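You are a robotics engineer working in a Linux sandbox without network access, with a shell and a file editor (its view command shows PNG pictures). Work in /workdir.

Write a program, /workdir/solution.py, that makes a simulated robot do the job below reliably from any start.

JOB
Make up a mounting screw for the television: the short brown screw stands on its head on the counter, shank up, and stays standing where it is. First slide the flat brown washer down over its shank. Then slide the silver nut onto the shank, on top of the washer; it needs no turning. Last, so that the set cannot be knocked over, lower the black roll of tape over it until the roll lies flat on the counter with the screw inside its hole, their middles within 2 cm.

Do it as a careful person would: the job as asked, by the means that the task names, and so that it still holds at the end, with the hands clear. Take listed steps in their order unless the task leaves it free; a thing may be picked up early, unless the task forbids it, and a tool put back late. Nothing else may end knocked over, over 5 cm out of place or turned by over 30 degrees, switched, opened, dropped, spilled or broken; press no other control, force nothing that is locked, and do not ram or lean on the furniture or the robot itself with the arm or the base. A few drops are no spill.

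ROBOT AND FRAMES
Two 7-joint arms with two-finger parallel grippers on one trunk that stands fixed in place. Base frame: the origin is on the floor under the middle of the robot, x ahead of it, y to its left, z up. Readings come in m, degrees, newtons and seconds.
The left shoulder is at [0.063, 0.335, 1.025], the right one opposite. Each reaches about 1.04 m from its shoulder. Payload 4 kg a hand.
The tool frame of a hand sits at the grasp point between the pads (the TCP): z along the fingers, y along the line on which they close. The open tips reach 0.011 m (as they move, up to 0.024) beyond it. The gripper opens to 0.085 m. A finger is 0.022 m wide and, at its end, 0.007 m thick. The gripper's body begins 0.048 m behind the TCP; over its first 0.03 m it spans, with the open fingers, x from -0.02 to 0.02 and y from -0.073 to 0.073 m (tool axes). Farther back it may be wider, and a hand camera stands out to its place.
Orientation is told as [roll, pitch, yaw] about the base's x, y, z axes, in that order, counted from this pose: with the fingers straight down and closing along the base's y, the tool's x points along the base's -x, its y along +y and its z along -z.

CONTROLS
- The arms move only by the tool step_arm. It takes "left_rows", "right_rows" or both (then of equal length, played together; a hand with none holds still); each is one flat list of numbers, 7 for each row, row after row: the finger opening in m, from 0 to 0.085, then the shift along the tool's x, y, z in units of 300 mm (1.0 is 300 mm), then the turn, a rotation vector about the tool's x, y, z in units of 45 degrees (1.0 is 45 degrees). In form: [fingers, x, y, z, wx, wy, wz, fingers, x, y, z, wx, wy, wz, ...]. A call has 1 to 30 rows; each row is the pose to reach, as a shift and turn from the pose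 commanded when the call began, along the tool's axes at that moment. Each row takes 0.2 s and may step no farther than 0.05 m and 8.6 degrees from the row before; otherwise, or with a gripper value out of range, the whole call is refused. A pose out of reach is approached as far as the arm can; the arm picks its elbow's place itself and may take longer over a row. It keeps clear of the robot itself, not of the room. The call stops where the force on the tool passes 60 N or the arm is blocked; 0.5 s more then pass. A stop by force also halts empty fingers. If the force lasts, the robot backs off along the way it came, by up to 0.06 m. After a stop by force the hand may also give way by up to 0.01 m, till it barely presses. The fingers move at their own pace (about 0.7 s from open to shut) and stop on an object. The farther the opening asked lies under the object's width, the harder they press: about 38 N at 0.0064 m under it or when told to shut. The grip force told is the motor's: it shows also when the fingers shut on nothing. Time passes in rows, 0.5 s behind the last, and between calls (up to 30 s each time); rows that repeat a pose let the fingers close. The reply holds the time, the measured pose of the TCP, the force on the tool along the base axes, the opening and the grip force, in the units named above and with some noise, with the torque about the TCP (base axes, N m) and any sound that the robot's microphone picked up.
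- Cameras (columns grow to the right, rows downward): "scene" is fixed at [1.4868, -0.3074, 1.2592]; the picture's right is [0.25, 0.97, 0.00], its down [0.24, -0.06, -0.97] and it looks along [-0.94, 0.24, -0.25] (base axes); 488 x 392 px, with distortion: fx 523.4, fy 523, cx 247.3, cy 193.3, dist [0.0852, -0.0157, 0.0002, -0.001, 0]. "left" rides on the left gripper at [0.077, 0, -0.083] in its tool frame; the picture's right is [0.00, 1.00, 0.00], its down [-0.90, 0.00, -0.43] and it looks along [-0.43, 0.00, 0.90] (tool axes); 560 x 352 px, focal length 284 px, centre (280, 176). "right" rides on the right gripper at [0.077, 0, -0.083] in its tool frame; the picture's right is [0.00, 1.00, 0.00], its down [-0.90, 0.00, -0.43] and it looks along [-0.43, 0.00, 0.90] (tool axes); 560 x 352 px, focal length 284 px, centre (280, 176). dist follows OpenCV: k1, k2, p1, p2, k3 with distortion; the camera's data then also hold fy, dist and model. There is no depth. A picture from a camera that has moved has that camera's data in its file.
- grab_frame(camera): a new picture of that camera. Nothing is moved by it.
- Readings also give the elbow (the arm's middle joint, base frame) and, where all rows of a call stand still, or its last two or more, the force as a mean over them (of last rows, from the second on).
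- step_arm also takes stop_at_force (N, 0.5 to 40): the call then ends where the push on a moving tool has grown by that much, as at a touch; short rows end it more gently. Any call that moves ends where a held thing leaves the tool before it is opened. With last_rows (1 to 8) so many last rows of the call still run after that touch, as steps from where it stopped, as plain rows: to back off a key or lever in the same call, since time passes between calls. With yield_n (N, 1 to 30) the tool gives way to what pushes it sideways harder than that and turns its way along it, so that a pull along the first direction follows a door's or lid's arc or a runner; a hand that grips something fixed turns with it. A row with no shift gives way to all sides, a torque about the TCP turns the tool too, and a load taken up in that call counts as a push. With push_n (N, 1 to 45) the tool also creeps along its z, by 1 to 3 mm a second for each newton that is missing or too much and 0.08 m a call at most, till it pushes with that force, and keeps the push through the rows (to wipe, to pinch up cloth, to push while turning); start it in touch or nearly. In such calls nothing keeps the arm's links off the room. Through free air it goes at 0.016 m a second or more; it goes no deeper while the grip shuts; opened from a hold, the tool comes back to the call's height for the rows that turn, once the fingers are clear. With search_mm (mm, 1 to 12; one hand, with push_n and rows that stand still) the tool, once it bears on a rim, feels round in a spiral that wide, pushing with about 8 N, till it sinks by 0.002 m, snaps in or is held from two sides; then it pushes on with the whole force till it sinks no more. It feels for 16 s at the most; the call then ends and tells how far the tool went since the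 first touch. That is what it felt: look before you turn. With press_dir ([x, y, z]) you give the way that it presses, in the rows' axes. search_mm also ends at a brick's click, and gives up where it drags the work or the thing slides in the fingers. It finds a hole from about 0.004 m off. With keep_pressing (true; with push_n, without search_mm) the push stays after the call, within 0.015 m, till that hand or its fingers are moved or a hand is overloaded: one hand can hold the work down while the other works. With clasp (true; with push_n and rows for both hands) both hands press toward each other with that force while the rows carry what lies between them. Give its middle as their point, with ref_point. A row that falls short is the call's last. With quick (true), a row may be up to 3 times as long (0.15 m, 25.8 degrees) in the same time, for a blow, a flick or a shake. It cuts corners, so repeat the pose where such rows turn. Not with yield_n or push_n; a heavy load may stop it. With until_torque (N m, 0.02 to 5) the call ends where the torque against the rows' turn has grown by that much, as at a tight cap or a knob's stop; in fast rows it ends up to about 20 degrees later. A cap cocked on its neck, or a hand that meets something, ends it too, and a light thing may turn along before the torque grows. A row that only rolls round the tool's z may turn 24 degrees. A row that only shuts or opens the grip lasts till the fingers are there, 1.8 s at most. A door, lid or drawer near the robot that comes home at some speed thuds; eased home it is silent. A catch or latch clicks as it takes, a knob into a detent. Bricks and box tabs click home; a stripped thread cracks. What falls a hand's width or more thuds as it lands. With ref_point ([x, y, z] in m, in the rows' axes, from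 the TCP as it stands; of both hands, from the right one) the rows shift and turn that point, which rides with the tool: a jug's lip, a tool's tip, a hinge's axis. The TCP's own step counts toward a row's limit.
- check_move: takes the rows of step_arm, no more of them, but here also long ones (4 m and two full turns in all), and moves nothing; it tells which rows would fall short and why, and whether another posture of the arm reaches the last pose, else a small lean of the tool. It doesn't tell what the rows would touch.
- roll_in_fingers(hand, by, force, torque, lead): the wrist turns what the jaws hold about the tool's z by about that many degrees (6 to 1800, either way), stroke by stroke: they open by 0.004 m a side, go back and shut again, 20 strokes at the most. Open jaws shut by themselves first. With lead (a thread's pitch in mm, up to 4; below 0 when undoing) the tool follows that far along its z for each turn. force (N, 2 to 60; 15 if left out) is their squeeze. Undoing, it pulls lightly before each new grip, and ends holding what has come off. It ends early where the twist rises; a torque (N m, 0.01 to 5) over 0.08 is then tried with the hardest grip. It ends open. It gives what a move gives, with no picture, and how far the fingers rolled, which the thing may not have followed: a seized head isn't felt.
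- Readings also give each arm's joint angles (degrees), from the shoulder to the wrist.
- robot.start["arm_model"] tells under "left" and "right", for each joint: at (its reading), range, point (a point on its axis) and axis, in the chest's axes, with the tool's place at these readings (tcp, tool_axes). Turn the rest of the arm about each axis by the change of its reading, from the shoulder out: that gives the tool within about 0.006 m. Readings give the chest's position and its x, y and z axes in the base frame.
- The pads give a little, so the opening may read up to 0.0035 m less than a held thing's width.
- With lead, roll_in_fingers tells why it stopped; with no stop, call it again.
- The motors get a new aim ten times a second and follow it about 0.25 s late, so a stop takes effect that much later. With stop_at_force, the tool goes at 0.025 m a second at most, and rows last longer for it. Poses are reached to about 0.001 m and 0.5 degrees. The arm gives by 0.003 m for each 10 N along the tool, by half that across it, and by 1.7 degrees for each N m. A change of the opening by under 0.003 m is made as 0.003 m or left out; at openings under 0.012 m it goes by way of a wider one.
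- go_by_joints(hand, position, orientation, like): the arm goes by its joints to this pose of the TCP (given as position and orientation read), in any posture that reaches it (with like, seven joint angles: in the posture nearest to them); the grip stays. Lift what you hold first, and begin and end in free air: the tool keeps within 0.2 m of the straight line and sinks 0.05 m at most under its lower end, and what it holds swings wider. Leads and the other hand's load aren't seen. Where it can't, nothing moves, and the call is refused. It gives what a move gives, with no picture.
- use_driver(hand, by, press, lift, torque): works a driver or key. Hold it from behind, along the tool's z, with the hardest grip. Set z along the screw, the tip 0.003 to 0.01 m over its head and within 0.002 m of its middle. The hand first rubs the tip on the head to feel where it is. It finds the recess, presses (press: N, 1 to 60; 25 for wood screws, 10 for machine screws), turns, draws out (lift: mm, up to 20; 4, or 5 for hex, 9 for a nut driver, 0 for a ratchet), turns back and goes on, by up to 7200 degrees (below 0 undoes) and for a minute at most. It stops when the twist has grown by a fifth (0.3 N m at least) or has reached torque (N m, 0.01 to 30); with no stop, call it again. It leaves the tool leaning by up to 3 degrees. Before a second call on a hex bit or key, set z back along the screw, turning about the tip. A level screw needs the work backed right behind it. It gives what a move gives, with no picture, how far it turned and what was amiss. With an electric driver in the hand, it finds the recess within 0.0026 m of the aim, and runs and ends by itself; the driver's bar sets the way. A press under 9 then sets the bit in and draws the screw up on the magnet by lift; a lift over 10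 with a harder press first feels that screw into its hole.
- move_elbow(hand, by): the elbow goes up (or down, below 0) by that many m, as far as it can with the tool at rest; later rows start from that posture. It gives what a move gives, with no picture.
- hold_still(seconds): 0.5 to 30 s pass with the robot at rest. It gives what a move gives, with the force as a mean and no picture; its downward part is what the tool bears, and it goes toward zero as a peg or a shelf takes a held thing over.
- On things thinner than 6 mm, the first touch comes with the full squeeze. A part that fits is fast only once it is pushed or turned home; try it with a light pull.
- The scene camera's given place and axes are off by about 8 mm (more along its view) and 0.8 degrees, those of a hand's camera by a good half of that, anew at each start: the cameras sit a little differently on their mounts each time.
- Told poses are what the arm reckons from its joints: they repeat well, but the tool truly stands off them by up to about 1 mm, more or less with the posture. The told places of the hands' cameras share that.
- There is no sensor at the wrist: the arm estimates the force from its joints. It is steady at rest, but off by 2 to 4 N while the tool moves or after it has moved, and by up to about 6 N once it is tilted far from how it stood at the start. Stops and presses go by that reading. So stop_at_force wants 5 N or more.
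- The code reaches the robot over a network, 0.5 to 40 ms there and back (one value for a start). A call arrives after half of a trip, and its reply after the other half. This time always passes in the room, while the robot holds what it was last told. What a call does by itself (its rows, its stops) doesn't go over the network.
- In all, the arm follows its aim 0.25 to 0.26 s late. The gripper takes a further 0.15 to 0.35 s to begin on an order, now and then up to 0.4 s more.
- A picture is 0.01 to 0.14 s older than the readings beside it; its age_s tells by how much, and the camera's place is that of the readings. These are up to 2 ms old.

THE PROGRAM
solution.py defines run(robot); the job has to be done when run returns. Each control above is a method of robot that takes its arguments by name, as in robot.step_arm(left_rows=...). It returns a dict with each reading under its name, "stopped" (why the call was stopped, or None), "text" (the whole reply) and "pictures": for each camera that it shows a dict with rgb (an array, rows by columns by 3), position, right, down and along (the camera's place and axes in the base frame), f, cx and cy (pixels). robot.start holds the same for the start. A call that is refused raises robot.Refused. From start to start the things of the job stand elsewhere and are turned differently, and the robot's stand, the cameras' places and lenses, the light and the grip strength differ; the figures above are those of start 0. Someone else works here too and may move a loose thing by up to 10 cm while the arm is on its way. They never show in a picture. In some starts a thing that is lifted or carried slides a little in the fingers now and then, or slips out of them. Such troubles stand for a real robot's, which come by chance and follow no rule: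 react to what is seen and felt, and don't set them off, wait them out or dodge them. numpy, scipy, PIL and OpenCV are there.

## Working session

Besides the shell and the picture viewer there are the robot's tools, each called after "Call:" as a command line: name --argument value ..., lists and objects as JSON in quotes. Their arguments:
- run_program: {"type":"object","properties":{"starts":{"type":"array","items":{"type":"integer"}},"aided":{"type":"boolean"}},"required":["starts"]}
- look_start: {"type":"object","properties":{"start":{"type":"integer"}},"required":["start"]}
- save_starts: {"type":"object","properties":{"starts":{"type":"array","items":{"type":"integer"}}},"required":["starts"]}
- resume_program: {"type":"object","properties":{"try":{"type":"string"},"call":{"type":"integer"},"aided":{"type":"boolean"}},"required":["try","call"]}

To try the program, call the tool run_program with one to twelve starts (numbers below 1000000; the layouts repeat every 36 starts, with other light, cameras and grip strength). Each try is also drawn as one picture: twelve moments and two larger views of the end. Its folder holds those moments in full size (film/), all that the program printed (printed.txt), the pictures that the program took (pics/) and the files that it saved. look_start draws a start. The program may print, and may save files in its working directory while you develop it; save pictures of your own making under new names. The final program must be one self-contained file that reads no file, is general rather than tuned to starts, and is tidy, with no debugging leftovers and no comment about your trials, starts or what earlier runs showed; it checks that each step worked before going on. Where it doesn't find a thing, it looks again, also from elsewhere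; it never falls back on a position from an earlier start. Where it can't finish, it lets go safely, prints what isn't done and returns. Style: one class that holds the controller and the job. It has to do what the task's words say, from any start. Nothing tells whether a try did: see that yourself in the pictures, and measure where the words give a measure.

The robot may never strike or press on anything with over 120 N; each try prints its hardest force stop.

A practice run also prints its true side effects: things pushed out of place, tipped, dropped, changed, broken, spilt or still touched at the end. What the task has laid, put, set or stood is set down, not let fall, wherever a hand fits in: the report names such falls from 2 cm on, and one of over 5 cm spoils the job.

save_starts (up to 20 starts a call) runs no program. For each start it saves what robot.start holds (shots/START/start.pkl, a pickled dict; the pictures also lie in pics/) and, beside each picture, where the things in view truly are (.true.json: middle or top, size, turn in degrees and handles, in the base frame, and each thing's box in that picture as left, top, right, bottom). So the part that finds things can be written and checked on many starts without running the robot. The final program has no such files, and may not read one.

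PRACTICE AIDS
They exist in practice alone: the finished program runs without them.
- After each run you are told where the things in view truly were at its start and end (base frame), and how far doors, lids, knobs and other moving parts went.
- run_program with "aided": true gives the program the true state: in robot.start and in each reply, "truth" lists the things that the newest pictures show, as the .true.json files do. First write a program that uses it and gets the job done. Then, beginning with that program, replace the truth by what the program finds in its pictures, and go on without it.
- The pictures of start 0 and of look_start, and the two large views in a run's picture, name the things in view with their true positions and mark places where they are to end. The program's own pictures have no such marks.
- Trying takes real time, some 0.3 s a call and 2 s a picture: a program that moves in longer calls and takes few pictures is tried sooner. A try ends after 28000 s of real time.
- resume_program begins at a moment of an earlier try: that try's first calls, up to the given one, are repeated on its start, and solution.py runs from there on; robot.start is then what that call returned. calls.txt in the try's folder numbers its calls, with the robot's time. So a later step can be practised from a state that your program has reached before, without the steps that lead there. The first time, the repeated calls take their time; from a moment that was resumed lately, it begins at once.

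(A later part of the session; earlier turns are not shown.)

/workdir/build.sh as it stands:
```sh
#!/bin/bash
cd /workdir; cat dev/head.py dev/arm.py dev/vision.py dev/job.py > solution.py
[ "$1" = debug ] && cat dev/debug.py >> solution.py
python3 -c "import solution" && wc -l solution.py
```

```bash
cd /workdir && ./build.sh && wc -l solution.py && awk 'length>120' solution.py | wc -l && cat solution.py | sed -n 1,420p
```

```text
943 solution.py
943 solution.py
0
"""Slide a washer and a nut onto a standing screw, then lay a roll of tape round it."""
from contextlib import suppress
from types import SimpleNamespace

import cv2
import numpy as np
from scipy.optimize import least_squares
from scipy.spatial.transform import Rotation

MM = 0.001
UP = np.array([0.0, 0.0, 1.0])

# The robot.
SHOULDER = {"left": np.array([0.063, 0.335, 1.025]), "right": np.array([0.063, -0.335, 1.025])}
SPAN = (0.28, 0.715)  # usable distance from the shoulder to the wrist
WRIST = 0.309  # from the wrist to the TCP
OPEN = 0.085
FINGER_SIDE = 11 * MM
TOUCH = 5  # N
SQUEEZE = 5 * MM  # how far under a part's width the fingers are told to shut
PARK = np.array([0.27, 0.42, 1.18])
MOUNT_PLACE = np.array([0.077, 0.0, -0.0825])
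MOUNT_AXES = np.array([[0.0, 1.0, 0.0], [-0.9028, 0.0, -0.43], [-0.43, 0.0, 0.9028]]).T
BLEED = 0.1  # px; how much an edge in a picture tends to creep toward its dark side

# The work.
COUNTER = 0.9
PARTS_AREA = ((0.28, -0.5), (0.8, 0.5))
TAPE_AREA = ((0.3, -0.5), (1.05, 0.45))
LOOKOUTS = ((0.47, 0.2), (0.47, -0.22), (0.68, -0.22), (0.85, -0.2), (0.68, 0.18), (0.55, 0.0),
            (0.4, -0.08), (0.42, -0.36), (0.62, -0.36), (0.78, -0.03), (0.6, 0.33), (0.4, 0.36))
WORK_HEIGHT = 62 * MM  # of the TCP over the counter, where the fingers clear all that lies there
SHANK_TOP = 21.7 * MM
CARRY_HEIGHT = 28 * MM  # of a carried part's underside
# What is looked for: the parts, the washer on the screw (stack), the nut on that (topped) or on its side (tipped).
RADIUS = {"screw": 10.5 * MM, "washer": 13.2 * MM, "nut": 9.0 * MM, "tape": 31.0 * MM,
          "stack": 13.2 * MM, "topped": 9.0 * MM, "tipped": 9.0 * MM}
LOBES = {"screw": 10, "washer": 10, "nut": 6, "stack": 10, "topped": 6}
# Ways onto the shank's tip, as (row, mm ahead of it, mm over it, degrees of tilt). The washer's hole has less play
# than the arm has scatter, so it is hooked over the tip at a slant and then levelled, which centres it.
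STRAIGHT = ((0, 0.0, 5.0, 0), (5, 0.0, -3.4, 0), (6, 0.0, -3.4, 0))
FROM_ABOVE = ((0, 0.0, 11.0, 0), (5, 0.0, -3.4, 0), (6, 0.0, -3.4, 0))
HOOKED = ((0, -2.0, 4.0, 28), (3, -2.0, 0.2, 28), (8, 1.2, -0.4, 28), (13, 2.1, -0.8, 15), (17, 2.6, -1.7, 5),
          (20, 0.8, -3.4, 0))
# width: across its flats; spare: extra opening round it; clearance: of the finger tips over the counter;
# swings: turns of the hand (degrees) that find two flats; seat: height of its underside at the end;
# play: between its hole and what goes through that; seated: the model that shows it there, from a score of proof.
PARTS = {
    "washer": SimpleNamespace(
        width=25.6 * MM, height=2.5 * MM, spare=8.5 * MM, clearance=-0.5 * MM, swings=(0, 10, -10),
        seat=5.3 * MM, play=0.4 * MM, entry=HOOKED, seated="stack", proof=0.7),
    "nut": SimpleNamespace(
        width=16.6 * MM, height=8.0 * MM, spare=11 * MM, clearance=1.6 * MM, swings=(0, 20, -20),
        seat=8.3 * MM, play=1.3 * MM, entry=STRAIGHT, seated="topped", proof=0.56),
    "tape": SimpleNamespace(
        width=61.0 * MM, height=19.0 * MM, spare=20 * MM, clearance=3.0 * MM, swings=(0,),
        seat=0.0, play=7.0 * MM, entry=FROM_ABOVE, seated="tape", proof=0.58),
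}
LIKELY = 0.4  # the score from which a fit is believed where the part is known to be
FAIR = 0.5  # the score from which it is followed up
SURE = 0.6  # the score from which it is believed anywhere
CLEAR = 0.75  # the score from which it leaves no doubt
ATTEMPTS = 12  # for each part
THREADINGS = 6  # for each grasp


class Job:
    """The controller of the two arms and the job that they do."""

    def __init__(self, robot):
        self.robot = robot
        self.state = dict(robot.start)
        self.aim = {hand: self.pose(hand) for hand in SHOULDER}
        self.grip = dict.fromkeys(SHOULDER, OPEN)
        self.mount = {hand: np.zeros(6) for hand in SHOULDER}
        self.calibrated = set()
        self.hand = None
        self.held = None
        self.base = "screw"  # becomes "stack" once the washer hides the screw's head
        self.places = {}
        self.hints = {kind: [] for kind in RADIUS}

    # ------------------------------------------------------------------ arms

    @staticmethod
    def turn(axis, degrees):
        return Rotation.from_euler(axis, degrees, degrees=True).as_matrix()

    @staticmethod
    def bearing(vector):
        return np.degrees(np.arctan2(vector[1], vector[0]))

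    @staticmethod
    def apart(one, other):
        """The distance between two places, seen from above."""
        return np.linalg.norm((one - other)[:2])

    @staticmethod
    def slant(axes):
        return np.degrees(np.arccos(np.clip(axes[2, 2], -1, 1)))

    @staticmethod
    def tip(opening):
        """How far the finger tips reach beyond the TCP; they swing on links."""
        return np.sqrt(0.057 ** 2 - (opening / 2 - 6 * MM) ** 2) - 32.8 * MM

    def attitude(self, heading, lean=0.0):
        """Tool axes with the camera toward heading and the fingers leaning out that way (degrees)."""
        return self.turn("z", heading) @ self.turn("y", -lean) @ np.diag([1.0, -1.0, -1.0])

    def pose(self, hand):
        axes = Rotation.from_euler("xyz", self.state[hand + "_orientation"], degrees=True).as_matrix()
        return np.array(self.state[hand + "_position"]), axes @ np.diag([-1.0, 1.0, -1.0])

    def reaches(self, hand, place, heading, lean):
        wrist = place + WORK_HEIGHT * UP - WRIST * self.attitude(heading, lean)[:, 2]
        return SPAN[0] < np.linalg.norm(wrist - SHOULDER[hand]) < SPAN[1]

    def least_lean(self, hand, place, swing=0.0):
        """The least lean at which the hand can work at place, heading swing degrees off its arm's line."""
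        heading = self.bearing(place - SHOULDER[hand]) + swing
        return next((lean for lean in range(0, 70, 2) if self.reaches(hand, place, heading, lean)), 90)

    def follow(self, poses, feel=False):
        """Take the working hand through poses, one for each row; with feel, only till it touches."""
        hand = self.hand
        start, start_axes = self.aim[hand]
        rows = []
        for place, axes in poses:
            twist = Rotation.from_matrix(start_axes.T @ axes).as_rotvec(degrees=True)
            rows += [self.grip[hand], *(start_axes.T @ (place - start) / 0.3).tolist(), *(twist / 45).tolist()]
        options = {"stop_at_force": TOUCH} if feel else {}
        self.state.update(self.robot.step_arm(**{hand + "_rows": rows}, **options))
        stopped = self.state["stopped"] or ""
        reached, reached_axes = self.pose(hand)
        place, axes = poses[-1]
        if "row's line" in stopped:
            way = place - start
            place = start + way * np.clip((reached - start) @ way / max(way @ way, 1e-12), 0, 1)
        elif stopped or np.linalg.norm(reached - place) > 4 * MM:
            place, axes = reached, reached_axes
        self.aim[hand] = place, axes
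        if self.held and ("left the tool" in stopped or not self.grips(PARTS[self.held.kind].width)):
            self.places[self.held.kind] = np.r_[self.held_pose()[0][:2], COUNTER]
            self.held = None
            raise RuntimeError("it slipped out of the fingers")

    def move(self, place=None, axes=None, grip=None, speed=0.2, feel=False, rest=0):
        """Take the working hand straight to a pose, and let it rest there for so many rows."""
        start, start_axes = self.aim[self.hand]
        shift = np.zeros(3) if place is None else place - start
        twist = Rotation.from_matrix(np.eye(3) if axes is None else axes @ start_axes.T).as_rotvec()
        if grip is not None:
            self.grip[self.hand] = grip
        count = max(np.linalg.norm(shift) / (0.2 * speed), np.degrees(np.linalg.norm(twist)) / 8)
        count = int(np.clip(np.ceil(count), 1, 30 - rest))
        shares = np.r_[np.arange(1, count + 1) / count, np.ones(rest)]
        self.follow([(start + share * shift, Rotation.from_rotvec(share * twist).as_matrix() @ start_axes)
                     for share in shares], feel)

    def grips(self, width):
        return abs(self.state[self.hand + "_width"] - width) < 3.5 * MM and self.state[self.hand + "_grasp_force"] > 2

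    def rise(self, height):
        """Go straight up till the tool is that high over the counter."""
        place = self.aim[self.hand][0]
        if place[2] < COUNTER + height - 2 * MM:
            self.move(np.r_[place[:2], COUNTER + height], speed=0.1)

    def park(self):
        self.rise(WORK_HEIGHT)
        place = PARK * np.array([1, np.sign(SHOULDER[self.hand][1]), 1])
        self.move(place, self.attitude(self.bearing(place - SHOULDER[self.hand])), grip=OPEN)

    def use(self, hand):
        """Make this the working hand, with the other one out of its way."""
        if self.hand not in (None, hand):
            self.park()
        self.hand = hand

    def get_ready(self):
        """Park both hands with the elbows up and the wrists in the middle of their range."""
        for self.hand, shoulder in SHOULDER.items():
            side = np.sign(shoulder[1])
            place = PARK * np.array([1, side, 1]) + 0.04 * UP
            heading = self.bearing(place - shoulder)
            self.rise(place[2] - COUNTER)
            self.move(place)
            for _ in range(4):
                with suppress(self.robot.Refused):
                    self.state.update(self.robot.go_by_joints(
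                        hand=self.hand, position=place.tolist(), orientation=[0.0, 0.0, float(heading % 360 - 180)],
                        like=[float(-side * heading), 0.0, 0.0, 80.0, 0.0, 100.0, 0.0]))
                    self.aim[self.hand] = place, self.attitude(heading)
                    break
                unwind = np.clip(self.state[self.hand + "_joint angles"][-1], -60, 60)
                self.move(place - 0.04 * UP, self.turn("z", unwind) @ self.aim[self.hand][1])
        self.hand = None

    def look(self):
        """A picture with the working hand at rest; that is also the time to match its aim to its readings."""
        self.state.update(self.robot.hold_still(seconds=0.5))
        (place, axes), (aim, aim_axes) = self.pose(self.hand), self.aim[self.hand]
        self.aim[self.hand] = place + 0.6 * np.clip(aim - place, -MM, MM), aim_axes
        picture = self.robot.grab_frame(camera=self.hand)["pictures"][self.hand]
        return self.make_view(self.hand, picture, place, axes, self.state[self.hand + "_width"])

    def best_hand(self, *places):
        """The hand that reaches all these places with the least lean."""
        def effort(hand):
            lean = max(self.least_lean(hand, place) for place in places)
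            return lean + 10 * max(np.linalg.norm(place - SHOULDER[hand]) for place in places) - (hand == self.hand)
        return min(SHOULDER, key=effort)

    def look_over(self, place):
        """A picture from high up with the camera looking straight down, as near to place as it gets."""
        self.rise(WORK_HEIGHT)
        shoulder = SHOULDER[self.hand]
        heading = self.bearing(place - shoulder)
        distance = np.clip(np.linalg.norm((place - shoulder)[:2]) - 0.04, 0.36, 0.74)
        spot = shoulder + self.turn("z", heading) @ [distance, 0, COUNTER + 0.16 - shoulder[2]]
        self.move(spot, self.attitude(heading, 25), grip=OPEN)
        return self.look()

    def look_at(self, place, swing=0.0):
        """A picture from close by, with place between the open fingers."""
        self.rise(WORK_HEIGHT)
        lean = min(self.least_lean(self.hand, place), 60)
        axes = self.attitude(self.bearing(place - SHOULDER[self.hand]), lean) @ self.turn("z", swing)
        self.move(place + axes[:, 2] * WORK_HEIGHT / axes[2, 2], axes, grip=OPEN)
        return self.look()

    def look_round(self, place):
        """Pictures of a place from three sides, each taken only when it is asked for."""
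        yield self.look_at(place)
        front = self.aim[self.hand]
        for swing in (120, -120):
            view = self.look_at(place, swing)
            self.move(*front)
            yield view

    # ------------------------------------------------------------------ pictures

    def make_view(self, hand, picture, place, axes, gap):
        """Bundle a hand camera's picture with the pose and the opening that the tool had for it."""
        image = cv2.GaussianBlur(picture["rgb"].astype(np.float32), (0, 0), 0.6)
        red, blue = image[::4, ::4, 0], image[::4, ::4, 2]
        bright = red >= np.median(red)
        return SimpleNamespace(
            hand=hand, image=image, place=place, axes=axes, gap=gap, f=picture["f"],
            centre=np.array([picture["cx"], picture["cy"]]) - 0.5,
            tint=float(np.median(blue[bright] / (red[bright] + 1))))

    def camera(self, view, mount=None):
        """Place and axes of the camera; mount is its shift (m) and turn (rad) on the hand."""
        mount = self.mount[view.hand] if mount is None else mount
        return (view.place + view.axes @ (MOUNT_PLACE + mount[:3]),
                view.axes @ MOUNT_AXES @ Rotation.from_rotvec(mount[3:]).as_matrix())

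    def project(self, view, points, mount=None):
        eye, axes = self.camera(view, mount)
        local = (points - eye) @ axes
        return local[..., :2] / np.maximum(local[..., 2:], 1e-3) * view.f + view.centre

    def in_sight(self, view, points):
        """Which points lie within the picture and not behind a finger."""
        pixels = self.project(view, points)
        seen = ((pixels > 3) & (pixels < np.array(view.image.shape[1::-1]) - 4)).all(-1)
        eye = MOUNT_PLACE + self.mount[view.hand][:3]
        rays = (points - view.place) @ view.axes - eye
        for side in (FINGER_SIDE, 0.0, -FINGER_SIDE):
            share = np.minimum((eye[0] - side) / np.maximum(-rays[..., :1], 1e-6), 1)
            x, y, z = np.moveaxis(eye + share * rays, -1, 0)
            beyond = np.abs(y) - view.gap / 2
            seen &= (x > FINGER_SIDE + MM) | (z > self.tip(view.gap) + 2 * MM) | (beyond < -MM) | (beyond > 0.03)
        return seen

    @staticmethod
    def sample(image, pixels):
        flat = pixels.reshape(-1, pixels.shape[-2], 2).astype(np.float32)
        colours = cv2.remap(image, flat, None, cv2.INTER_LINEAR, borderMode=cv2.BORDER_REPLICATE)
        return colours.reshape(pixels.shape[:-1] + (3,))

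    @staticmethod
    def model(kind, eye, tint):
        """The edges that a part shows to an eye, in mm from the middle of its underside.

        Each is (points, which of them show, the colour change on crossing outward).
        """
        angle = np.arange(90) * 2 * np.pi / 90
        bearing = np.arctan2(eye[1], eye[0])
        facing, aside = np.cos(angle - bearing), np.abs(np.sin(angle - bearing))
        everywhere = np.ones(angle.size, bool)
        off_brown = np.array([-0.35 * tint, 0.0, 1.0]) * 2.3
        off_grey = np.array([tint, 0.0, -1.0]) * 3.0
        lighter = np.full(3, 0.4)

        def ring(radius, near, far):
            wall_shows = facing * np.hypot(eye[0], eye[1]) > radius
            return np.c_[radius * np.cos(angle), radius * np.sin(angle), np.where(wall_shows, near, far)]

        def not_behind(radius, half_width):
            return (facing > 0) | (radius * aside > half_width)

        def shank():
            side = np.array([-np.sin(bearing), np.cos(bearing), 0.0]) * 2.5
            rise = np.linspace(8.0, 20.5, 14)[:, None] * UP
            for points in (rise[::-1] - side, rise + side):
                behind = points + (points - eye) * ((points[:, 2] - 5.33) / (eye[2] - points[:, 2]))[:, None]
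                yield points, np.hypot(behind[:, 0], behind[:, 1]) > 11.5, off_brown

        rim = 13.16 + 0.305 * np.cos(10 * angle)
        if kind == "washer":
            return [(ring(rim, 0.4, 1.8), everywhere, off_brown),
                    (ring(2.8, 2.5, 0.5)[::3], (aside < 0.8)[::3], -off_brown)]
        if kind == "stack":
            return [(ring(rim, 0.4, 1.8) + UP * PARTS["washer"].seat / MM, not_behind(rim, 8.0), off_brown)]
        if kind == "screw":
            head = 10.46 + 0.23 * np.cos(10 * angle)
            return [(ring(head, 3.76, 5.33), not_behind(head, 4.0), off_brown), *shank()]
        hexagon, bore = ring(8.5 + 0.4 * np.cos(6 * angle), 7.6, 7.6), ring(4.1, 8.0, 8.0)
        on_washer = UP * PARTS["nut"].seat / MM
        if kind == "nut":
            return [(hexagon, everywhere, off_grey), (bore, everywhere, 0.3 * lighter - off_grey)]
        if kind == "topped":
            return [(hexagon + on_washer, everywhere, (off_grey - lighter) / 2),
                    (bore + on_washer, everywhere, lighter)]
        if kind == "tipped":  # of its sides only the uppermost looks silver; the others mirror the counter
            square = np.c_[np.sin(angle), np.cos(angle)]
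            square /= np.abs(square).max(1, keepdims=True)
            upper_side = np.c_[np.full(angle.size, -8.3), 4.6 * square[:, 0], 4.0 + 3.7 * square[:, 1]]
            return [(upper_side, everywhere, off_grey), (bore[::2], everywhere[::2], lighter)]
        return [(ring(31.0, 0.5, 19.0), everywhere, lighter), (ring(20.45, 19.0, 19.0), everywhere, -lighter)]

    def trace(self, view, kind, place, axes):
        """The model's edge points in sight, with their pixels, normals and colour changes; None if few are."""
        eye = axes.T @ (self.camera(view)[0] - place) / MM
        rows = []
        for points, shown, change in self.model(kind, eye, view.tint):
            pixels = self.project(view, place + points * MM @ axes.T)
            along = np.gradient(pixels, axis=0)
            normals = np.c_[-along[:, 1], along[:, 0]] / (np.hypot(*along.T)[:, None] + 1e-9)
            rows.append(np.c_[points * MM, pixels, normals, np.tile(change, (len(points), 1))][shown])
        rows = np.vstack(rows)
        seen = self.in_sight(view, place + rows[:, :3] @ axes.T)
        return np.split(rows[seen], [3, 5, 7], axis=1) if seen.mean() > 0.55 else None

    def contrast(self, view, pixels, normals, change):
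        """The colour step across the normals, and the same measured against the brightness there."""
        outer = self.sample(view.image, pixels + 0.75 * normals)
        inner = self.sample(view.image, pixels - 0.75 * normals)
        step = ((outer - inner) * change).sum(-1)
        return step, step / ((outer + inner).mean(-1) / 2 + 20)

    def merit(self, view, pixels, normals, change):
        return np.tanh(self.contrast(view, pixels, normals, change)[1] / 0.25).mean(-1)

    def find_edges(self, view, pixels, normals, change, reach):
        """For each model point, how far along its normal the picture's edge lies, and how strong it is."""
        offsets = np.arange(-reach - 0.5, reach + 0.51, 0.25)
        step, strength = self.contrast(view, pixels + offsets[:, None, None] * normals, normals, change)
        columns = np.arange(len(pixels))
        best = np.argmax((strength * (1 - 0.3 * (offsets[:, None] / reach) ** 2))[1:-1], axis=0) + 1
        for _ in range(3):
            climb = np.argmax([step[best + k, columns] for k in (-1, 0, 1)], axis=0) - 1
            best = np.clip(best + climb, 1, len(offsets) - 2)
        low, top, high = (step[best + k, columns] for k in (-1, 0, 1))
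        between = np.clip((high - low) / (2 * np.maximum(2 * top - low - high, 1e-6)), -1, 1)
        return offsets[best] + 0.25 * between, strength[best, columns]

    def search(self, view, kind, place, axes, window, depth):
        """The best place for a model on a grid within window, and within depth up or down."""
        edges = self.trace(view, kind, place, axes)
        if not edges:
            return place
        pixels, normals, change = (column[::2] for column in edges[1:])
        eye = self.camera(view)[0]
        scale = view.f / np.linalg.norm(place - eye)
        stride = min(1.2 * MM, 1.2 / scale)
        steps = np.arange(-(window // stride), window // stride + 1) * stride
        places = place + np.stack(np.meshgrid(steps, steps, 0.0), -1).reshape(-1, 3)
        zoom_step = 1.5 / (RADIUS[kind] * scale)
        count = round(depth / (eye[2] - place[2]) / zoom_step)
        zooms = 1 + np.arange(-count, count + 1) * zoom_step
        middles, outline = self.project(view, places)[:, None], pixels - self.project(view, place)
        merits = np.array([self.merit(view, middles + outline * zoom, normals, change) for zoom in zooms])
        zoom, spot = np.unravel_index(np.argmax(merits), merits.shape)
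        return eye + (places[spot] - eye) / zooms[zoom]

    def fit(self, view, kind, place, axes=np.eye(3), window=4 * MM, depth=0.0, tilt=0.0):
        """Fit a part's model to a picture, starting within window of place.

        It may also rise or sink by about depth (m) and tip by about tilt (rad).
        The score is the share of its edges that were found.
        """
        result = SimpleNamespace(kind=kind, view=view, place=place, axes=axes, score=0.0)
        place = self.search(view, kind, place, axes, window, depth)
        scale = view.f / np.linalg.norm(place - self.camera(view)[0])
        freedom = np.array([1.0, 1.0, depth, tilt, tilt, 1.0, BLEED])
        total = np.zeros(7)
        for stage, reach in enumerate((3.0, 2.0, 1.5, 1.25, 1.0, 2.0)):
            if stage == 1 and kind in LOBES:
                turns = [axes @ self.turn("z", 360 / LOBES[kind] * k / 8) for k in range(8)]
                traces = [self.trace(view, kind, place, turned) for turned in turns]
                axes = turns[np.argmax([self.merit(view, *edges[1:]) if edges else -1 for edges in traces])]
            edges = self.trace(view, kind, place, axes)
            if not edges:
                return result
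            points, pixels, normals, change = edges
            darker = -np.sign(change.sum(1))
            offset, strength = self.find_edges(
                view, pixels + (darker * total[6] * BLEED)[:, None] * normals, normals, change, reach)
            hits = np.clip(strength / 0.06 - 0.5, 0, 1) * (np.abs(offset) < 0.5 + 0.2 * MM * scale)
            found = SimpleNamespace(kind=kind, view=view, place=place, axes=axes, score=float(hits.mean()))
            arms = points @ axes.T
            motions = [np.broadcast_to(a, arms.shape) for a in np.eye(3)] + [np.cross(a, arms) for a in np.eye(3)]
            slopes = [((self.project(view, place + arms + 1e-5 * m) - pixels) * normals).sum(1) / 1e-5 for m in motions]
            slopes = np.array(slopes + [darker]).T * freedom
            step = np.zeros(7)
            for _ in range(4):
```

```bash
cd /workdir && sed -n 420,943p solution.py
```

```text
            for _ in range(4):
                weight = np.clip(strength / 0.2, 0, 1) / (1 + ((offset - slopes @ step) / (0.3 * reach)) ** 2) ** 2
                weighted = slopes.T * weight
                step = np.linalg.solve(weighted @ slopes + np.eye(7), weighted @ offset - total)
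            total += step
            place = place + (step * freedom)[:3]
            axes = Rotation.from_rotvec((step * freedom)[3:6]).as_matrix() @ axes
        return found

    def candidates(self, view, kind, standing=False):
        """Places where the picture shows a spot of the part's colour and size, as it lies flat or stands on edge."""
        height = {"screw": 5, "stack": 7, "washer": 1, "nut": 8, "tape": 15}[kind] * MM
        eye, axes = self.camera(view)
        extent = min(1.4 * (eye[2] - COUNTER), 0.45)
        middle = eye + axes[:, 2] * (COUNTER - eye[2]) / axes[2, 2]
        # The picture is redrawn from above, with ten cells to the part's radius.
        steps = np.arange(-extent, extent, RADIUS[kind] / 10)
        level = COUNTER + (15 * MM if standing else height)
        grid = np.stack(np.broadcast_arrays(middle[0] + steps[:, None], middle[1] + steps, level), -1)
        top = self.sample(view.image, self.project(view, grid))
        ground = cv2.medianBlur(np.clip(top, 0, 255).astype(np.uint8), 55).astype(np.float32)
        red, _, blue = np.moveaxis(np.log((top + 8) / (ground + 8)), -1, 0)
        if kind == "nut":
            likeness = np.clip((blue - red) / 0.2, -1, 1)
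        elif kind == "tape":
            likeness = np.clip(-red / 0.7, 0, 1) - np.clip((red - blue) / 0.3, 0, 1)
        else:
            likeness = np.minimum(np.clip(-blue / 0.6, 0, 1), np.clip((red - blue) / 0.15, 0, 1))
        distance = np.hypot(*np.mgrid[-17:18, -17:18])

        def mean(image, inner, outer):
            band = (distance >= inner) & (distance < outer)
            return cv2.filter2D(image, -1, band / band.sum())

        body = (0, 4.5) if standing else (6.5, 9.5) if kind in ("tape", "stack") else (3, 9.5)
        response = mean(likeness, *body) - mean(np.abs(likeness), 12, 17)
        if kind == "nut" and not standing:
            response = response / 2 + np.minimum(mean(blue, 5.5, 8.5) - mean(blue, 0, 3.5), 1) / 2
        near, far = TAPE_AREA if kind == "tape" else PARTS_AREA
        response *= self.in_sight(view, grid) & ((grid[..., :2] > near) & (grid[..., :2] < far)).all(-1)
        peaks = (response == cv2.dilate(response, np.ones((15, 15)))) & (response > 0.12)
        return [np.r_[place[:2], COUNTER] for place in grid[peaks][np.argsort(-response[peaks])[:5]]]

    def fit_on_counter(self, view, kind, place, window):
        """Fit a part that lies on the counter; a fit at the wrong scale loses its score."""
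        found = self.fit(view, kind, place, window=window, depth=2 * MM if view.hand in self.calibrated else 20 * MM)
        eye = self.camera(view)[0]
        found.score *= np.exp(-((found.place[2] - COUNTER) / (eye[2] - COUNTER) / 0.2) ** 6)
        if kind == "screw" and found.score > 0.3:
            beneath = eye + (found.place - eye) * (COUNTER - eye[2]) / (found.place[2] - eye[2])
            found.score *= self.fit_on_counter(view, "washer", beneath, 5 * MM).score < 0.7
        found.place = np.r_[found.place[:2], COUNTER]
        return found

    def flats(self, found):
        """The direction that one of the nut's sides faces, in degrees; a streak on its top runs to each."""
        angle = np.arange(120) * 2 * np.pi / 120
        circle = np.c_[np.cos(angle), np.sin(angle), np.zeros(120)]
        circles = np.array([radius * circle + 7.9 * UP for radius in (5.5, 6.2, 6.9, 7.4)])
        shade = np.log(self.sample(found.view.image, self.project(found.view, found.place + circles * MM)) + 20)
        shade = shade.mean((0, 2))
        streaks = np.abs(2 * shade - np.roll(shade, 4) - np.roll(shade, -4))
        return np.degrees(np.angle(streaks @ np.exp(6j * angle))) / 6

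    def detect(self, view, kind):
        """Fits of the part at the picture's candidates, the best first."""
        fits = [self.fit_on_counter(view, kind, place, 0.3 * RADIUS[kind]) for place in self.candidates(view, kind)]
        return sorted(fits, key=lambda found: -found.score)

    def fit_tilted(self, view, kind, middle, axes, window, tilt=0.0):
        """Fit a part in any attitude, given by its middle; its two faces are alike, so the one in view is on top."""
        if axes[:, 2] @ (self.camera(view)[0] - middle) < 0:
            axes = axes @ self.turn("x", 180)
        half = axes[:, 2] * PARTS[kind].height / 2
        model = "tipped" if kind == "nut" and abs(axes[2, 2]) < 0.1 else kind
        found = self.fit(view, model, middle - half, axes, window, depth=0.01 * tilt, tilt=tilt * (model == kind))
        found.middle = found.place + found.axes[:, 2] * PARTS[kind].height / 2
        return found

    def fit_fallen(self, views, kind, spot):
        """The pose on which pictures from several sides agree best, for a part that fell near spot.

        It may lie or stand on the counter or on the screw's head, lean on the screw, or hang on its tip.
        """
        part, screw = PARTS[kind], self.places[self.base]
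        starts = []
        for tilt, step in ((0, 360), (18, 30), (38, 30), (60, 30), (76, 30), (90, 20)):
            for direction in range(0, 180 if tilt == 90 else 360, step):
                axes = self.turn("z", direction) @ self.turn("y", tilt)
                middle = spot + (part.width * np.sin(np.radians(tilt)) + part.height * axes[2, 2]) / 2 * UP
                starts.append((middle, axes, RADIUS[kind] + 18 * MM))
                if self.apart(spot, screw) < 20 * MM:
                    starts.append((middle + part.seat * UP, axes, 15 * MM) if tilt == 0 or tilt > 70 else
                                  (screw + (SHANK_TOP + part.height / 2 - 2 * MM) * UP, axes, 6 * MM))
        guesses = []
        for view in views:
            sight = self.camera(view)[0] - spot
            fits = [self.fit_tilted(view, kind, *start, tilt=0.1) for start in starts
                    if abs(start[1][:, 2] @ sight) > 0.25 * np.linalg.norm(sight)]
            # What seems to be in the very place of the screw is the screw.
            fits = [found for found in fits
                    if self.apart(found.middle, screw) > 7 * MM or found.middle[2] > COUNTER + 16 * MM]
            guesses += sorted(fits, key=lambda found: -found.score)[:4]
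        for guess in guesses:
            guess.score = np.mean([self.fit_tilted(view, kind, guess.middle, guess.axes, 0).score for view in views])
        return max(guesses, key=lambda guess: guess.score, default=SimpleNamespace(score=0.0))

    def free_spot(self, view, kind):
        """The place beside the screw, and not toward the counter's edge, where a picture shows the barest counter."""
        disc = np.mgrid[-12:13, -12:13, 0:1].reshape(3, -1).T / 12
        disc = disc[np.linalg.norm(disc, axis=1) <= 1] * (RADIUS[kind] + 12 * MM)

        def clutter(spot):
            shade = np.log(self.sample(view.image, self.project(view, spot + disc)) + 20)
            return shade.std(0).mean() - 0.3 * self.in_sight(view, spot + disc).mean()

        away = [self.turn("z", direction) @ [RADIUS[kind] + 34 * MM, 0, 0] for direction in range(-90, 91, 30)]
        return min(self.places[self.base] + away, key=clutter)

    # ------------------------------------------------------------------ finding

    def note(self, view, kinds):
        """Keep the likely places of these parts that a picture shows."""
        for kind in kinds:
            self.hints[kind] += [found for found in self.detect(view, kind) if found.score > FAIR]

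    def inspect(self, kind, place):
        """Look at a place from close by, and if need be from one side too. Gives the part's fit there, or None."""
        for swing in (0, 35):
            view = self.look_at(place, swing)
            found = self.fit_on_counter(view, kind, place, 18 * MM)
            if found.score > SURE:
                return found
            self.note(view, [kind])
            if found.score < 0.35:
                break
        return None

    def find(self, kind):
        """Search the counter for a part till a close look shows it, beginning where it was seen last."""
        lookouts = [np.r_[spot, COUNTER] for spot in LOOKOUTS]
        last = self.places.pop(kind, None)
        if last is not None:
            lookouts = [last] + sorted(lookouts, key=lambda spot: np.linalg.norm(spot - last))
            self.hints[kind] = []
        screw = [] if kind == self.base else [self.places[self.base]]
        in_vain = []

        def worth_a_look(hint):
            return sum(self.apart(hint.place, place) < 12 * MM for place in in_vain) < (2 if hint.score > CLEAR else 1)

        while True:
            hints = list(filter(worth_a_look, self.hints[kind]))
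            if hints and len(in_vain) < len(LOOKOUTS):
                hint = max(hints, key=lambda hint: hint.score)
                self.hints[kind] = [other for other in hints if self.apart(other.place, hint.place) > 12 * MM]
                self.use(self.best_hand(hint.place, *screw))
                found = self.inspect(kind, hint.place)
                if found:
                    self.places[kind] = found.place
                    return found
                in_vain.append(hint.place)
                if hint.score > CLEAR:
                    lookouts.insert(0, hint.place)
            elif lookouts:
                self.use(self.best_hand(lookouts[0]))
                wanted = {kind, *(part for part in PARTS if part not in self.places)}
                self.note(self.look_over(lookouts.pop(0)), wanted)
            else:
                raise LookupError(f"the {kind} is nowhere to be seen")

    def find_fallen(self, kind, spot):
        """Look at a spot from all sides for a part that fell there. Gives the best fit, however poor."""
        # The part may hide the screw, and a camera cannot be calibrated then.
        hand = self.best_hand(spot, self.places[self.base])
        if hand in self.calibrated:
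            self.use(hand)
        self.calibrate()
        return self.fit_fallen(list(self.look_round(spot)), kind, spot)

    def find_standing(self, kind, place):
        """Look for a part that stands on edge near the place where it fell. Gives its fit, or None."""
        spots = [self.places[self.base]]
        self.use(self.best_hand(place, *spots))
        for view in (self.look_over(place), *self.look_round(place)):
            for spot in self.candidates(view, kind, standing=True)[:3]:
                if self.apart(spot, place) < 0.12 and all(self.apart(spot, other) > 15 * MM for other in spots):
                    spots.append(spot)
        fits = []
        for spot in spots[1:] + spots[:1]:
            fits.append(self.find_fallen(kind, spot))
            if fits[-1].score > FAIR:
                break
        return max((found for found in fits if found.score > LIKELY), key=lambda found: found.score, default=None)

    def calibrate(self):
        """Work out how the camera sits on the working hand, from pictures of the screw from all sides."""
        hand, place = self.hand, self.places[self.base]
        if hand in self.calibrated:
            return
        heading = self.bearing(place - SHOULDER[hand])
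        self.rise(WORK_HEIGHT)
        fits = []
        for swing, ahead, aside, above in ((0, 0, 0, 60), (-70, 0, 0, 0), (-70, -70, 0, 0), (0, -30, 60, 0),
                                           (0, -30, -60, 0), (70, -70, 0, 0), (70, 0, 0, 0), (0, 0, 0, 0)):
            spot = place + self.turn("z", heading + swing) @ [ahead, aside, above] * MM
            lean = self.least_lean(hand, spot)
            self.move(spot + (45 + lean) * MM * UP, self.attitude(heading, lean) @ self.turn("z", -swing), grip=OPEN)
            fits.append(self.fit(self.look(), self.base, place, window=18 * MM, depth=20 * MM))
        middle = 5.5 * MM * UP

        def errors(guess, good):
            misses = [self.project(found.view, np.r_[guess[6:], COUNTER] + middle, guess[:6])
                      - self.project(found.view, found.place + middle) for found in good]
            return np.r_[np.ravel(misses) / 0.3, guess[:3] / (6 * MM), guess[3:6] / 0.008]

        for _ in range(3):
            good = [found for found in fits if found.score > SURE]
            solved = least_squares(errors, np.r_[self.mount[hand], place[:2]], x_scale=MM, loss="soft_l1", args=(good,))
            self.mount[hand], place = solved.x[:6], np.r_[solved.x[6:], COUNTER]
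            fits = [self.fit(found.view, self.base, place, window=0) for found in fits]
        if sum(found.score > SURE and np.linalg.norm(found.place - place) < MM for found in fits) < 6:
            self.mount[hand] = np.zeros(6)
            self.find(self.base)
            raise RuntimeError("the pictures of the screw disagree")
        self.places[self.base] = place
        self.calibrated.add(hand)

    # ------------------------------------------------------------------ handling

    def stance(self, place, *postures):
        """The heading nearest to the arm's line that allows these postures, each (m short of place, lean)."""
        def suits(heading):
            ahead = self.turn("z", heading)[:, 0]
            return all(self.reaches(self.hand, place - short * ahead, heading, lean) for short, lean in postures)

        line = self.bearing(place - SHOULDER[self.hand])
        return next(filter(suits, line + np.array([0, 20, -20, 40, -40, 60, -60])), line)

    def plan_grasp(self, found):
        """Heading and lean that take a part by two flats, clear of the screw, and reach the screw as well."""
        part, screw = PARTS[found.kind], self.places[self.base]
        line = self.bearing(found.place - SHOULDER[self.hand])
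        pitch = 60 if found.kind == "nut" else 15
        first = (self.flats(found) + 90 - line) % pitch if found.kind == "nut" else 0

        def lean_for(swing):
            return max(self.least_lean(self.hand, found.place, swing), self.least_lean(self.hand, screw))

        def effort(swing):
            x, y, _ = np.abs((screw - found.place) @ self.turn("z", line + swing))
            finger = np.array([FINGER_SIDE + 0.3 * MM * lean_for(swing), 6 * MM])
            room = np.linalg.norm(np.maximum(np.abs([x, y - (part.width + part.spare) / 2 - 6 * MM]) - finger, 0))
            return abs(swing) + 3 * lean_for(swing) + 30 * max(RADIUS[self.base] + 6 * MM - room, 0) / MM

        swing = min((swing for swing in np.arange(first - 180, 180, pitch) if abs(swing) < 110), key=effort)
        return line + swing, min(lean_for(swing), 68)

    def grasp_point(self, kind, place, heading, lean):
        """The TCP's place when the fingers grip a part with their lowest corners on the counter."""
        tips = self.turn("z", heading) @ [min(0.7 * lean, 6.5) * MM, 0, FINGER_SIDE * np.sin(np.radians(lean))]
        return place + tips - self.attitude(heading, lean)[:, 2] * self.tip(PARTS[kind].width)

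    def grasp(self, kind, place, heading, lean):
        """Feel for the counter round a part and shut the fingers on it. Gives the heading at which they hold it."""
        part = PARTS[kind]
        opening = part.width + part.spare
        point = self.grasp_point(kind, place, heading, lean)
        growth = (self.tip(part.width) - self.tip(opening)) * np.cos(np.radians(lean))
        self.move(point + (6 * MM - growth) * UP, speed=0.025, feel=True)
        self.move(point - (growth + 8 * MM) * UP, speed=0.01, feel=True)
        floor = self.pose(self.hand)[0][2] + growth - point[2]
        if abs(floor) > 2.2 * MM:
            raise RuntimeError("the fingers did not come down on the counter")
        # A grip on two corners is wider than one on two flats, and lets the part swivel.
        for swing in part.swings:
            if swing:
                self.move(grip=opening, rest=3)
            self.move(self.grasp_point(kind, place, heading + swing, lean) + (floor + part.clearance) * UP,
                      self.attitude(heading + swing, lean))
            self.move(grip=part.width - SQUEEZE, rest=4)
            if self.state[self.hand + "_width"] < part.width + 0.2 * MM:
                break
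        return heading + swing

    def pick(self, found):
        """Take a part that lies flat by its sides and lift it a little."""
        kind, part = found.kind, PARTS[found.kind]
        heading, lean = self.plan_grasp(found)
        self.move(self.grasp_point(kind, found.place, heading, lean) + CARRY_HEIGHT * UP,
                  self.attitude(heading, lean), grip=part.width + part.spare, rest=2)
        found = self.fit_on_counter(self.look(), kind, found.place, 6 * MM)
        if found.score < LIKELY:
            raise RuntimeError("it is no longer where it was")
        heading = self.grasp(kind, found.place, heading, lean)
        if not self.grips(part.width):
            raise RuntimeError("the fingers did not take it")
        view = self.look()
        gripped = self.fit(view, kind, found.place, found.axes, window=5 * MM)
        found = gripped if gripped.score > LIKELY else SimpleNamespace(view=view, place=found.place, axes=found.axes)
        # What lies close to the screw is drawn away first, lest its edge catch under the head.
        away = found.place - self.places[self.base]
        shift = away * max((RADIUS[kind] + RADIUS[self.base] + 8 * MM) / np.linalg.norm(away) - 1, 0)
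        self.held = SimpleNamespace(kind=kind, home=found.place + shift, home_heading=heading, heading=heading,
                                    lean=lean)
        self.hold_as(found)
        if shift.any():
            self.carry(self.held.home + MM * UP, speed=0.02)
        self.carry(self.held.home + CARRY_HEIGHT * UP, speed=0.06)

    def hold_as(self, found):
        """Keep a fit of the held part as its pose in the hand."""
        self.held.place = found.view.axes.T @ (found.place - found.view.place)
        self.held.axes = found.view.axes.T @ found.axes

    def held_pose(self):
        place, axes = self.pose(self.hand)
        return place + axes @ self.held.place, axes @ self.held.axes

    def carrying_pose(self, target, tilt=0.0):
        """The tool's pose with the middle of the held part's underside at target and its far side tilted up."""
        axes = self.attitude(self.held.heading, self.held.lean)
        upright = -self.attitude(self.held.heading, tilt)[:, 2]
        axes = Rotation.align_vectors(upright, axes @ self.held.axes[:, 2])[0].as_matrix() @ axes
        return target - axes @ self.held.place, axes

    def carry(self, target, tilt=0.0, **options):
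        self.move(*self.carrying_pose(target, tilt), **options)

    def release(self, kind):
        """Open the fingers a little and draw them up and away."""
        if self.held:
            self.places[kind] = np.r_[self.held_pose()[0][:2], COUNTER]
            self.held = None
        self.move(grip=max(PARTS[kind].width + PARTS[kind].spare, self.grip[self.hand]), rest=4)
        self.rise(WORK_HEIGHT)

    def put_back(self, kind):
        """Set the part down where it was taken from, if it is still held, and get the fingers clear."""
        with suppress(RuntimeError):
            if self.held:
                self.carry(np.r_[self.held_pose()[0][:2], COUNTER + CARRY_HEIGHT + 8 * MM], speed=0.03)
                self.held.heading = self.held.home_heading
                self.carry(self.held.home + (CARRY_HEIGHT + 8 * MM) * UP)
                self.carry(self.held.home - 6 * MM * UP, speed=0.012, feel=True)
        self.release(kind)

    def lay_flat(self, kind, found):
        """Lay a fallen part on the bare counter, unless it lies there already."""
        part, screw = PARTS[kind], self.places[self.base]
        tilt, gap = self.slant(found.axes), self.apart(found.middle, screw) - RADIUS[kind] - RADIUS[self.base]
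        place = self.places[kind] = np.r_[found.middle[:2], COUNTER]
        if tilt < 10 and gap > -3 * MM:
            return
        if gap < 15 * MM:
            self.places[kind] = self.free_spot(self.look_at(screw), kind)
        # The fingers take it at the two ends of its level diameter, with their edges nearest to the screw.
        # Where the screw is in the way of that, they take it by its faces and only move it aside.
        away, normal = found.middle - screw, found.axes[:, 2] * [1, 1, 0]
        level = np.cross(normal, UP)
        by_faces = tilt > 75 and gap < 15 * MM and abs(level @ away) > abs(normal @ away)
        width, side = (part.height, level) if by_faces else (part.width, normal)
        outward = self.bearing(away if tilt < 10 else side * np.sign(side @ away))
        line, lean = self.bearing(place - SHOULDER[self.hand]), min(self.least_lean(self.hand, place), 60)
        axes = self.attitude(line, lean) @ self.turn("z", 90 - (outward - line + 90) % 180)
        reach = self.tip(width)
        point = found.middle + self.turn("z", outward) @ [7 * MM, 0, -3 * MM] - axes[:, 2] * reach
        height = COUNTER + CARRY_HEIGHT + reach + RADIUS[kind] * np.sin(np.radians(tilt))
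        self.rise(height + 15 * MM - COUNTER)
        self.move(np.r_[point[:2], height + 15 * MM], axes, grip=part.width + part.spare + 2 * MM)
        self.move(point, speed=0.025, feel=True)
        self.move(grip=max(width - SQUEEZE, 0.0), rest=4)
        if self.grips(width):
            self.move(np.r_[point[:2], height], speed=0.03)
            if tilt > 75 and not by_faces:  # set down at a slant, it topples
                lean += 45 if lean < 25 else -45
            axes = self.attitude(self.stance(self.places[kind], (0, lean)), lean)
            point = self.places[kind] - axes[:, 2] * reach
            self.move(np.r_[point[:2], height], axes, speed=0.1)
            self.move(point, speed=0.025, feel=True)
        self.release(kind)

    def measure_held(self, view):
        """Measure anew how the part sits in the fingers."""
        kind = self.held.kind
        found = self.fit(view, kind, *self.held_pose(), window=5 * MM, depth=4 * MM * (kind == "tape"), tilt=0.1)
        if found.score < LIKELY or self.slant(found.axes) > 12:
            raise RuntimeError("it has shifted in the fingers")
        self.hold_as(found)

    def take_aim(self):
        """Hold the part just short of the screw and measure both in one picture. Gives the screw's place."""
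        held, screw = self.held, self.places[self.base]
        entry = PARTS[held.kind].entry
        # Under a leaning hand the part may hide the screw; it is then held farther back.
        for short in RADIUS[held.kind] + np.array([16, 40, 64]) * MM:
            held.heading = self.stance(screw, (short, held.lean), *((0, held.lean + tilt) for *_, tilt in entry))
            self.carry(screw + self.turn("z", held.heading) @ [-short, 0, SHANK_TOP + (entry[0][2] + 2) * MM])
            view = self.look()
            self.measure_held(view)
            found = self.fit_on_counter(view, self.base, screw, 6 * MM)
            if found.score > SURE:
                self.places[self.base] = found.place
                return found.place
        self.put_back(held.kind)
        self.find(self.base)
        raise RuntimeError("the screw is no longer where it was")

    def enter(self, tip, entry):
        """Lead the held part's hole onto the tip of the shank. Tells whether it went on."""
        ahead = self.turn("z", self.held.heading)[:, 0]
        rows, *columns = np.transpose(entry)
        path = zip(*(np.interp(np.arange(rows[-1] + 1), rows, column) for column in columns))
        poses = [self.carrying_pose(tip + (x * ahead + z * UP) * MM, tilt) for x, z, tilt in path]
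        self.move(*poses[0], speed=0.03, rest=1)
        self.follow(poses[1:])
        return self.held_pose()[0][2] < tip[2] - 2 * MM

    def thread(self):
        """Lower the held part over the screw till it rests on its seat, and let go of it there."""
        kind, part = self.held.kind, PARTS[self.held.kind]
        for attempt in range(THREADINGS):
            screw = self.take_aim()
            # Later attempts spiral out round the measured place.
            spread = min(0.8 * part.play, 1.5 * MM) * np.sqrt(max(attempt - 1, 0))
            entered = self.enter(screw + self.turn("z", 137.5 * attempt) @ [spread, 0, SHANK_TOP], part.entry)
            over = np.r_[self.held_pose()[0][:2], COUNTER]
            if entered:
                for _ in range(2):
                    self.carry(over + (part.seat - 4 * MM) * UP, speed=0.008, feel=True)
                    if self.held_pose()[0][2] < COUNTER + part.seat + 2.5 * MM:
                        self.release(kind)
                        return
            self.carry(over + (SHANK_TOP + (part.entry[0][2] + 2) * MM) * UP, speed=0.02)
        raise RuntimeError("it does not go over the shank")

    def is_seated(self, kind):
        """Whether a picture, from one side or another, shows the part level at its place round the screw."""
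        part, screw = PARTS[kind], self.places[self.base]
        leeway = part.play + 3 * MM
        for view in self.look_round(screw):
            stack = self.fit(view, "stack", screw, window=8 * MM)
            if stack.score > CLEAR:  # the screw may have been nudged
                screw = self.places[self.base] = stack.place
            found = self.fit(view, part.seated, screw, window=leeway, tilt=0.1 * (kind == "tape"))
            if found.score > part.proof and self.slant(found.axes) < 4 and self.apart(found.place, screw) < leeway:
                return True
        return False

    # ------------------------------------------------------------------ the job

    def locate(self, kind):
        """Find a part with a calibrated camera; one that fell and is not seen lying flat may stand on edge."""
        last = self.places.get(kind)
        try:
            found = self.find(kind)
        except LookupError:
            fallen = last is not None and self.find_standing(kind, last)
            if not fallen:
                raise
            self.lay_flat(kind, fallen)
            raise RuntimeError("it had to be laid flat") from None
        if self.hand not in self.calibrated:
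            self.calibrate()
            found = self.inspect(kind, found.place)
        if not found:
            raise RuntimeError("it is no longer where it was")
        return found

    def attempt(self, kind):
        """Take a part from wherever it is toward its seat. Tells whether it was already there."""
        screw = self.places[self.base]
        if kind in self.places and self.apart(self.places[kind], screw) < RADIUS[kind] + 20 * MM:
            if self.is_seated(kind):
                return True
            fallen = self.find_fallen(kind, screw)
            if fallen.score > FAIR:
                self.lay_flat(kind, fallen)
        found = self.locate(kind)
        if self.apart(found.place, self.places[self.base]) > RADIUS[kind] + RADIUS[self.base] - 3 * MM:
            self.pick(found)
            self.thread()
        return False

    def fit_part(self, kind):
        """Bring one part onto the screw and see it there, starting over after any mishap."""
        for _ in range(ATTEMPTS):
            try:
                if self.attempt(kind):
                    return
            except RuntimeError as trouble:
                print(f"{kind}: {trouble}")
                self.put_back(kind)
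        raise LookupError(f"no way was found to bring the {kind} onto the screw")

    def work(self):
        """Do the whole job, and say what is left of it if it cannot be finished."""
        to_do = list(PARTS)
        try:
            for hand in SHOULDER:
                view = self.make_view(hand, self.robot.start["pictures"][hand], *self.pose(hand), OPEN)
                self.note(view, ["screw", *PARTS])
            self.get_ready()
            self.find("screw")
            while to_do:
                self.fit_part(to_do[0])
                if to_do.pop(0) == "washer":
                    self.base = "stack"
                    self.places["stack"] = self.places["screw"]
            if self.is_seated("nut"):
                print("Done: washer and nut are on the screw, and the tape lies round it.")
            else:
                print("Not confirmed: the nut is not seen on the screw inside the tape.")
        except (LookupError, self.robot.Refused) as trouble:
            print(f"Not done: {', '.join(to_do)} not in place; {trouble}")
        if self.hand:
            with suppress(self.robot.Refused):
                if self.held:
                    self.put_back(self.held.kind)
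                self.park()


def run(robot):
    Job(robot).work()
```

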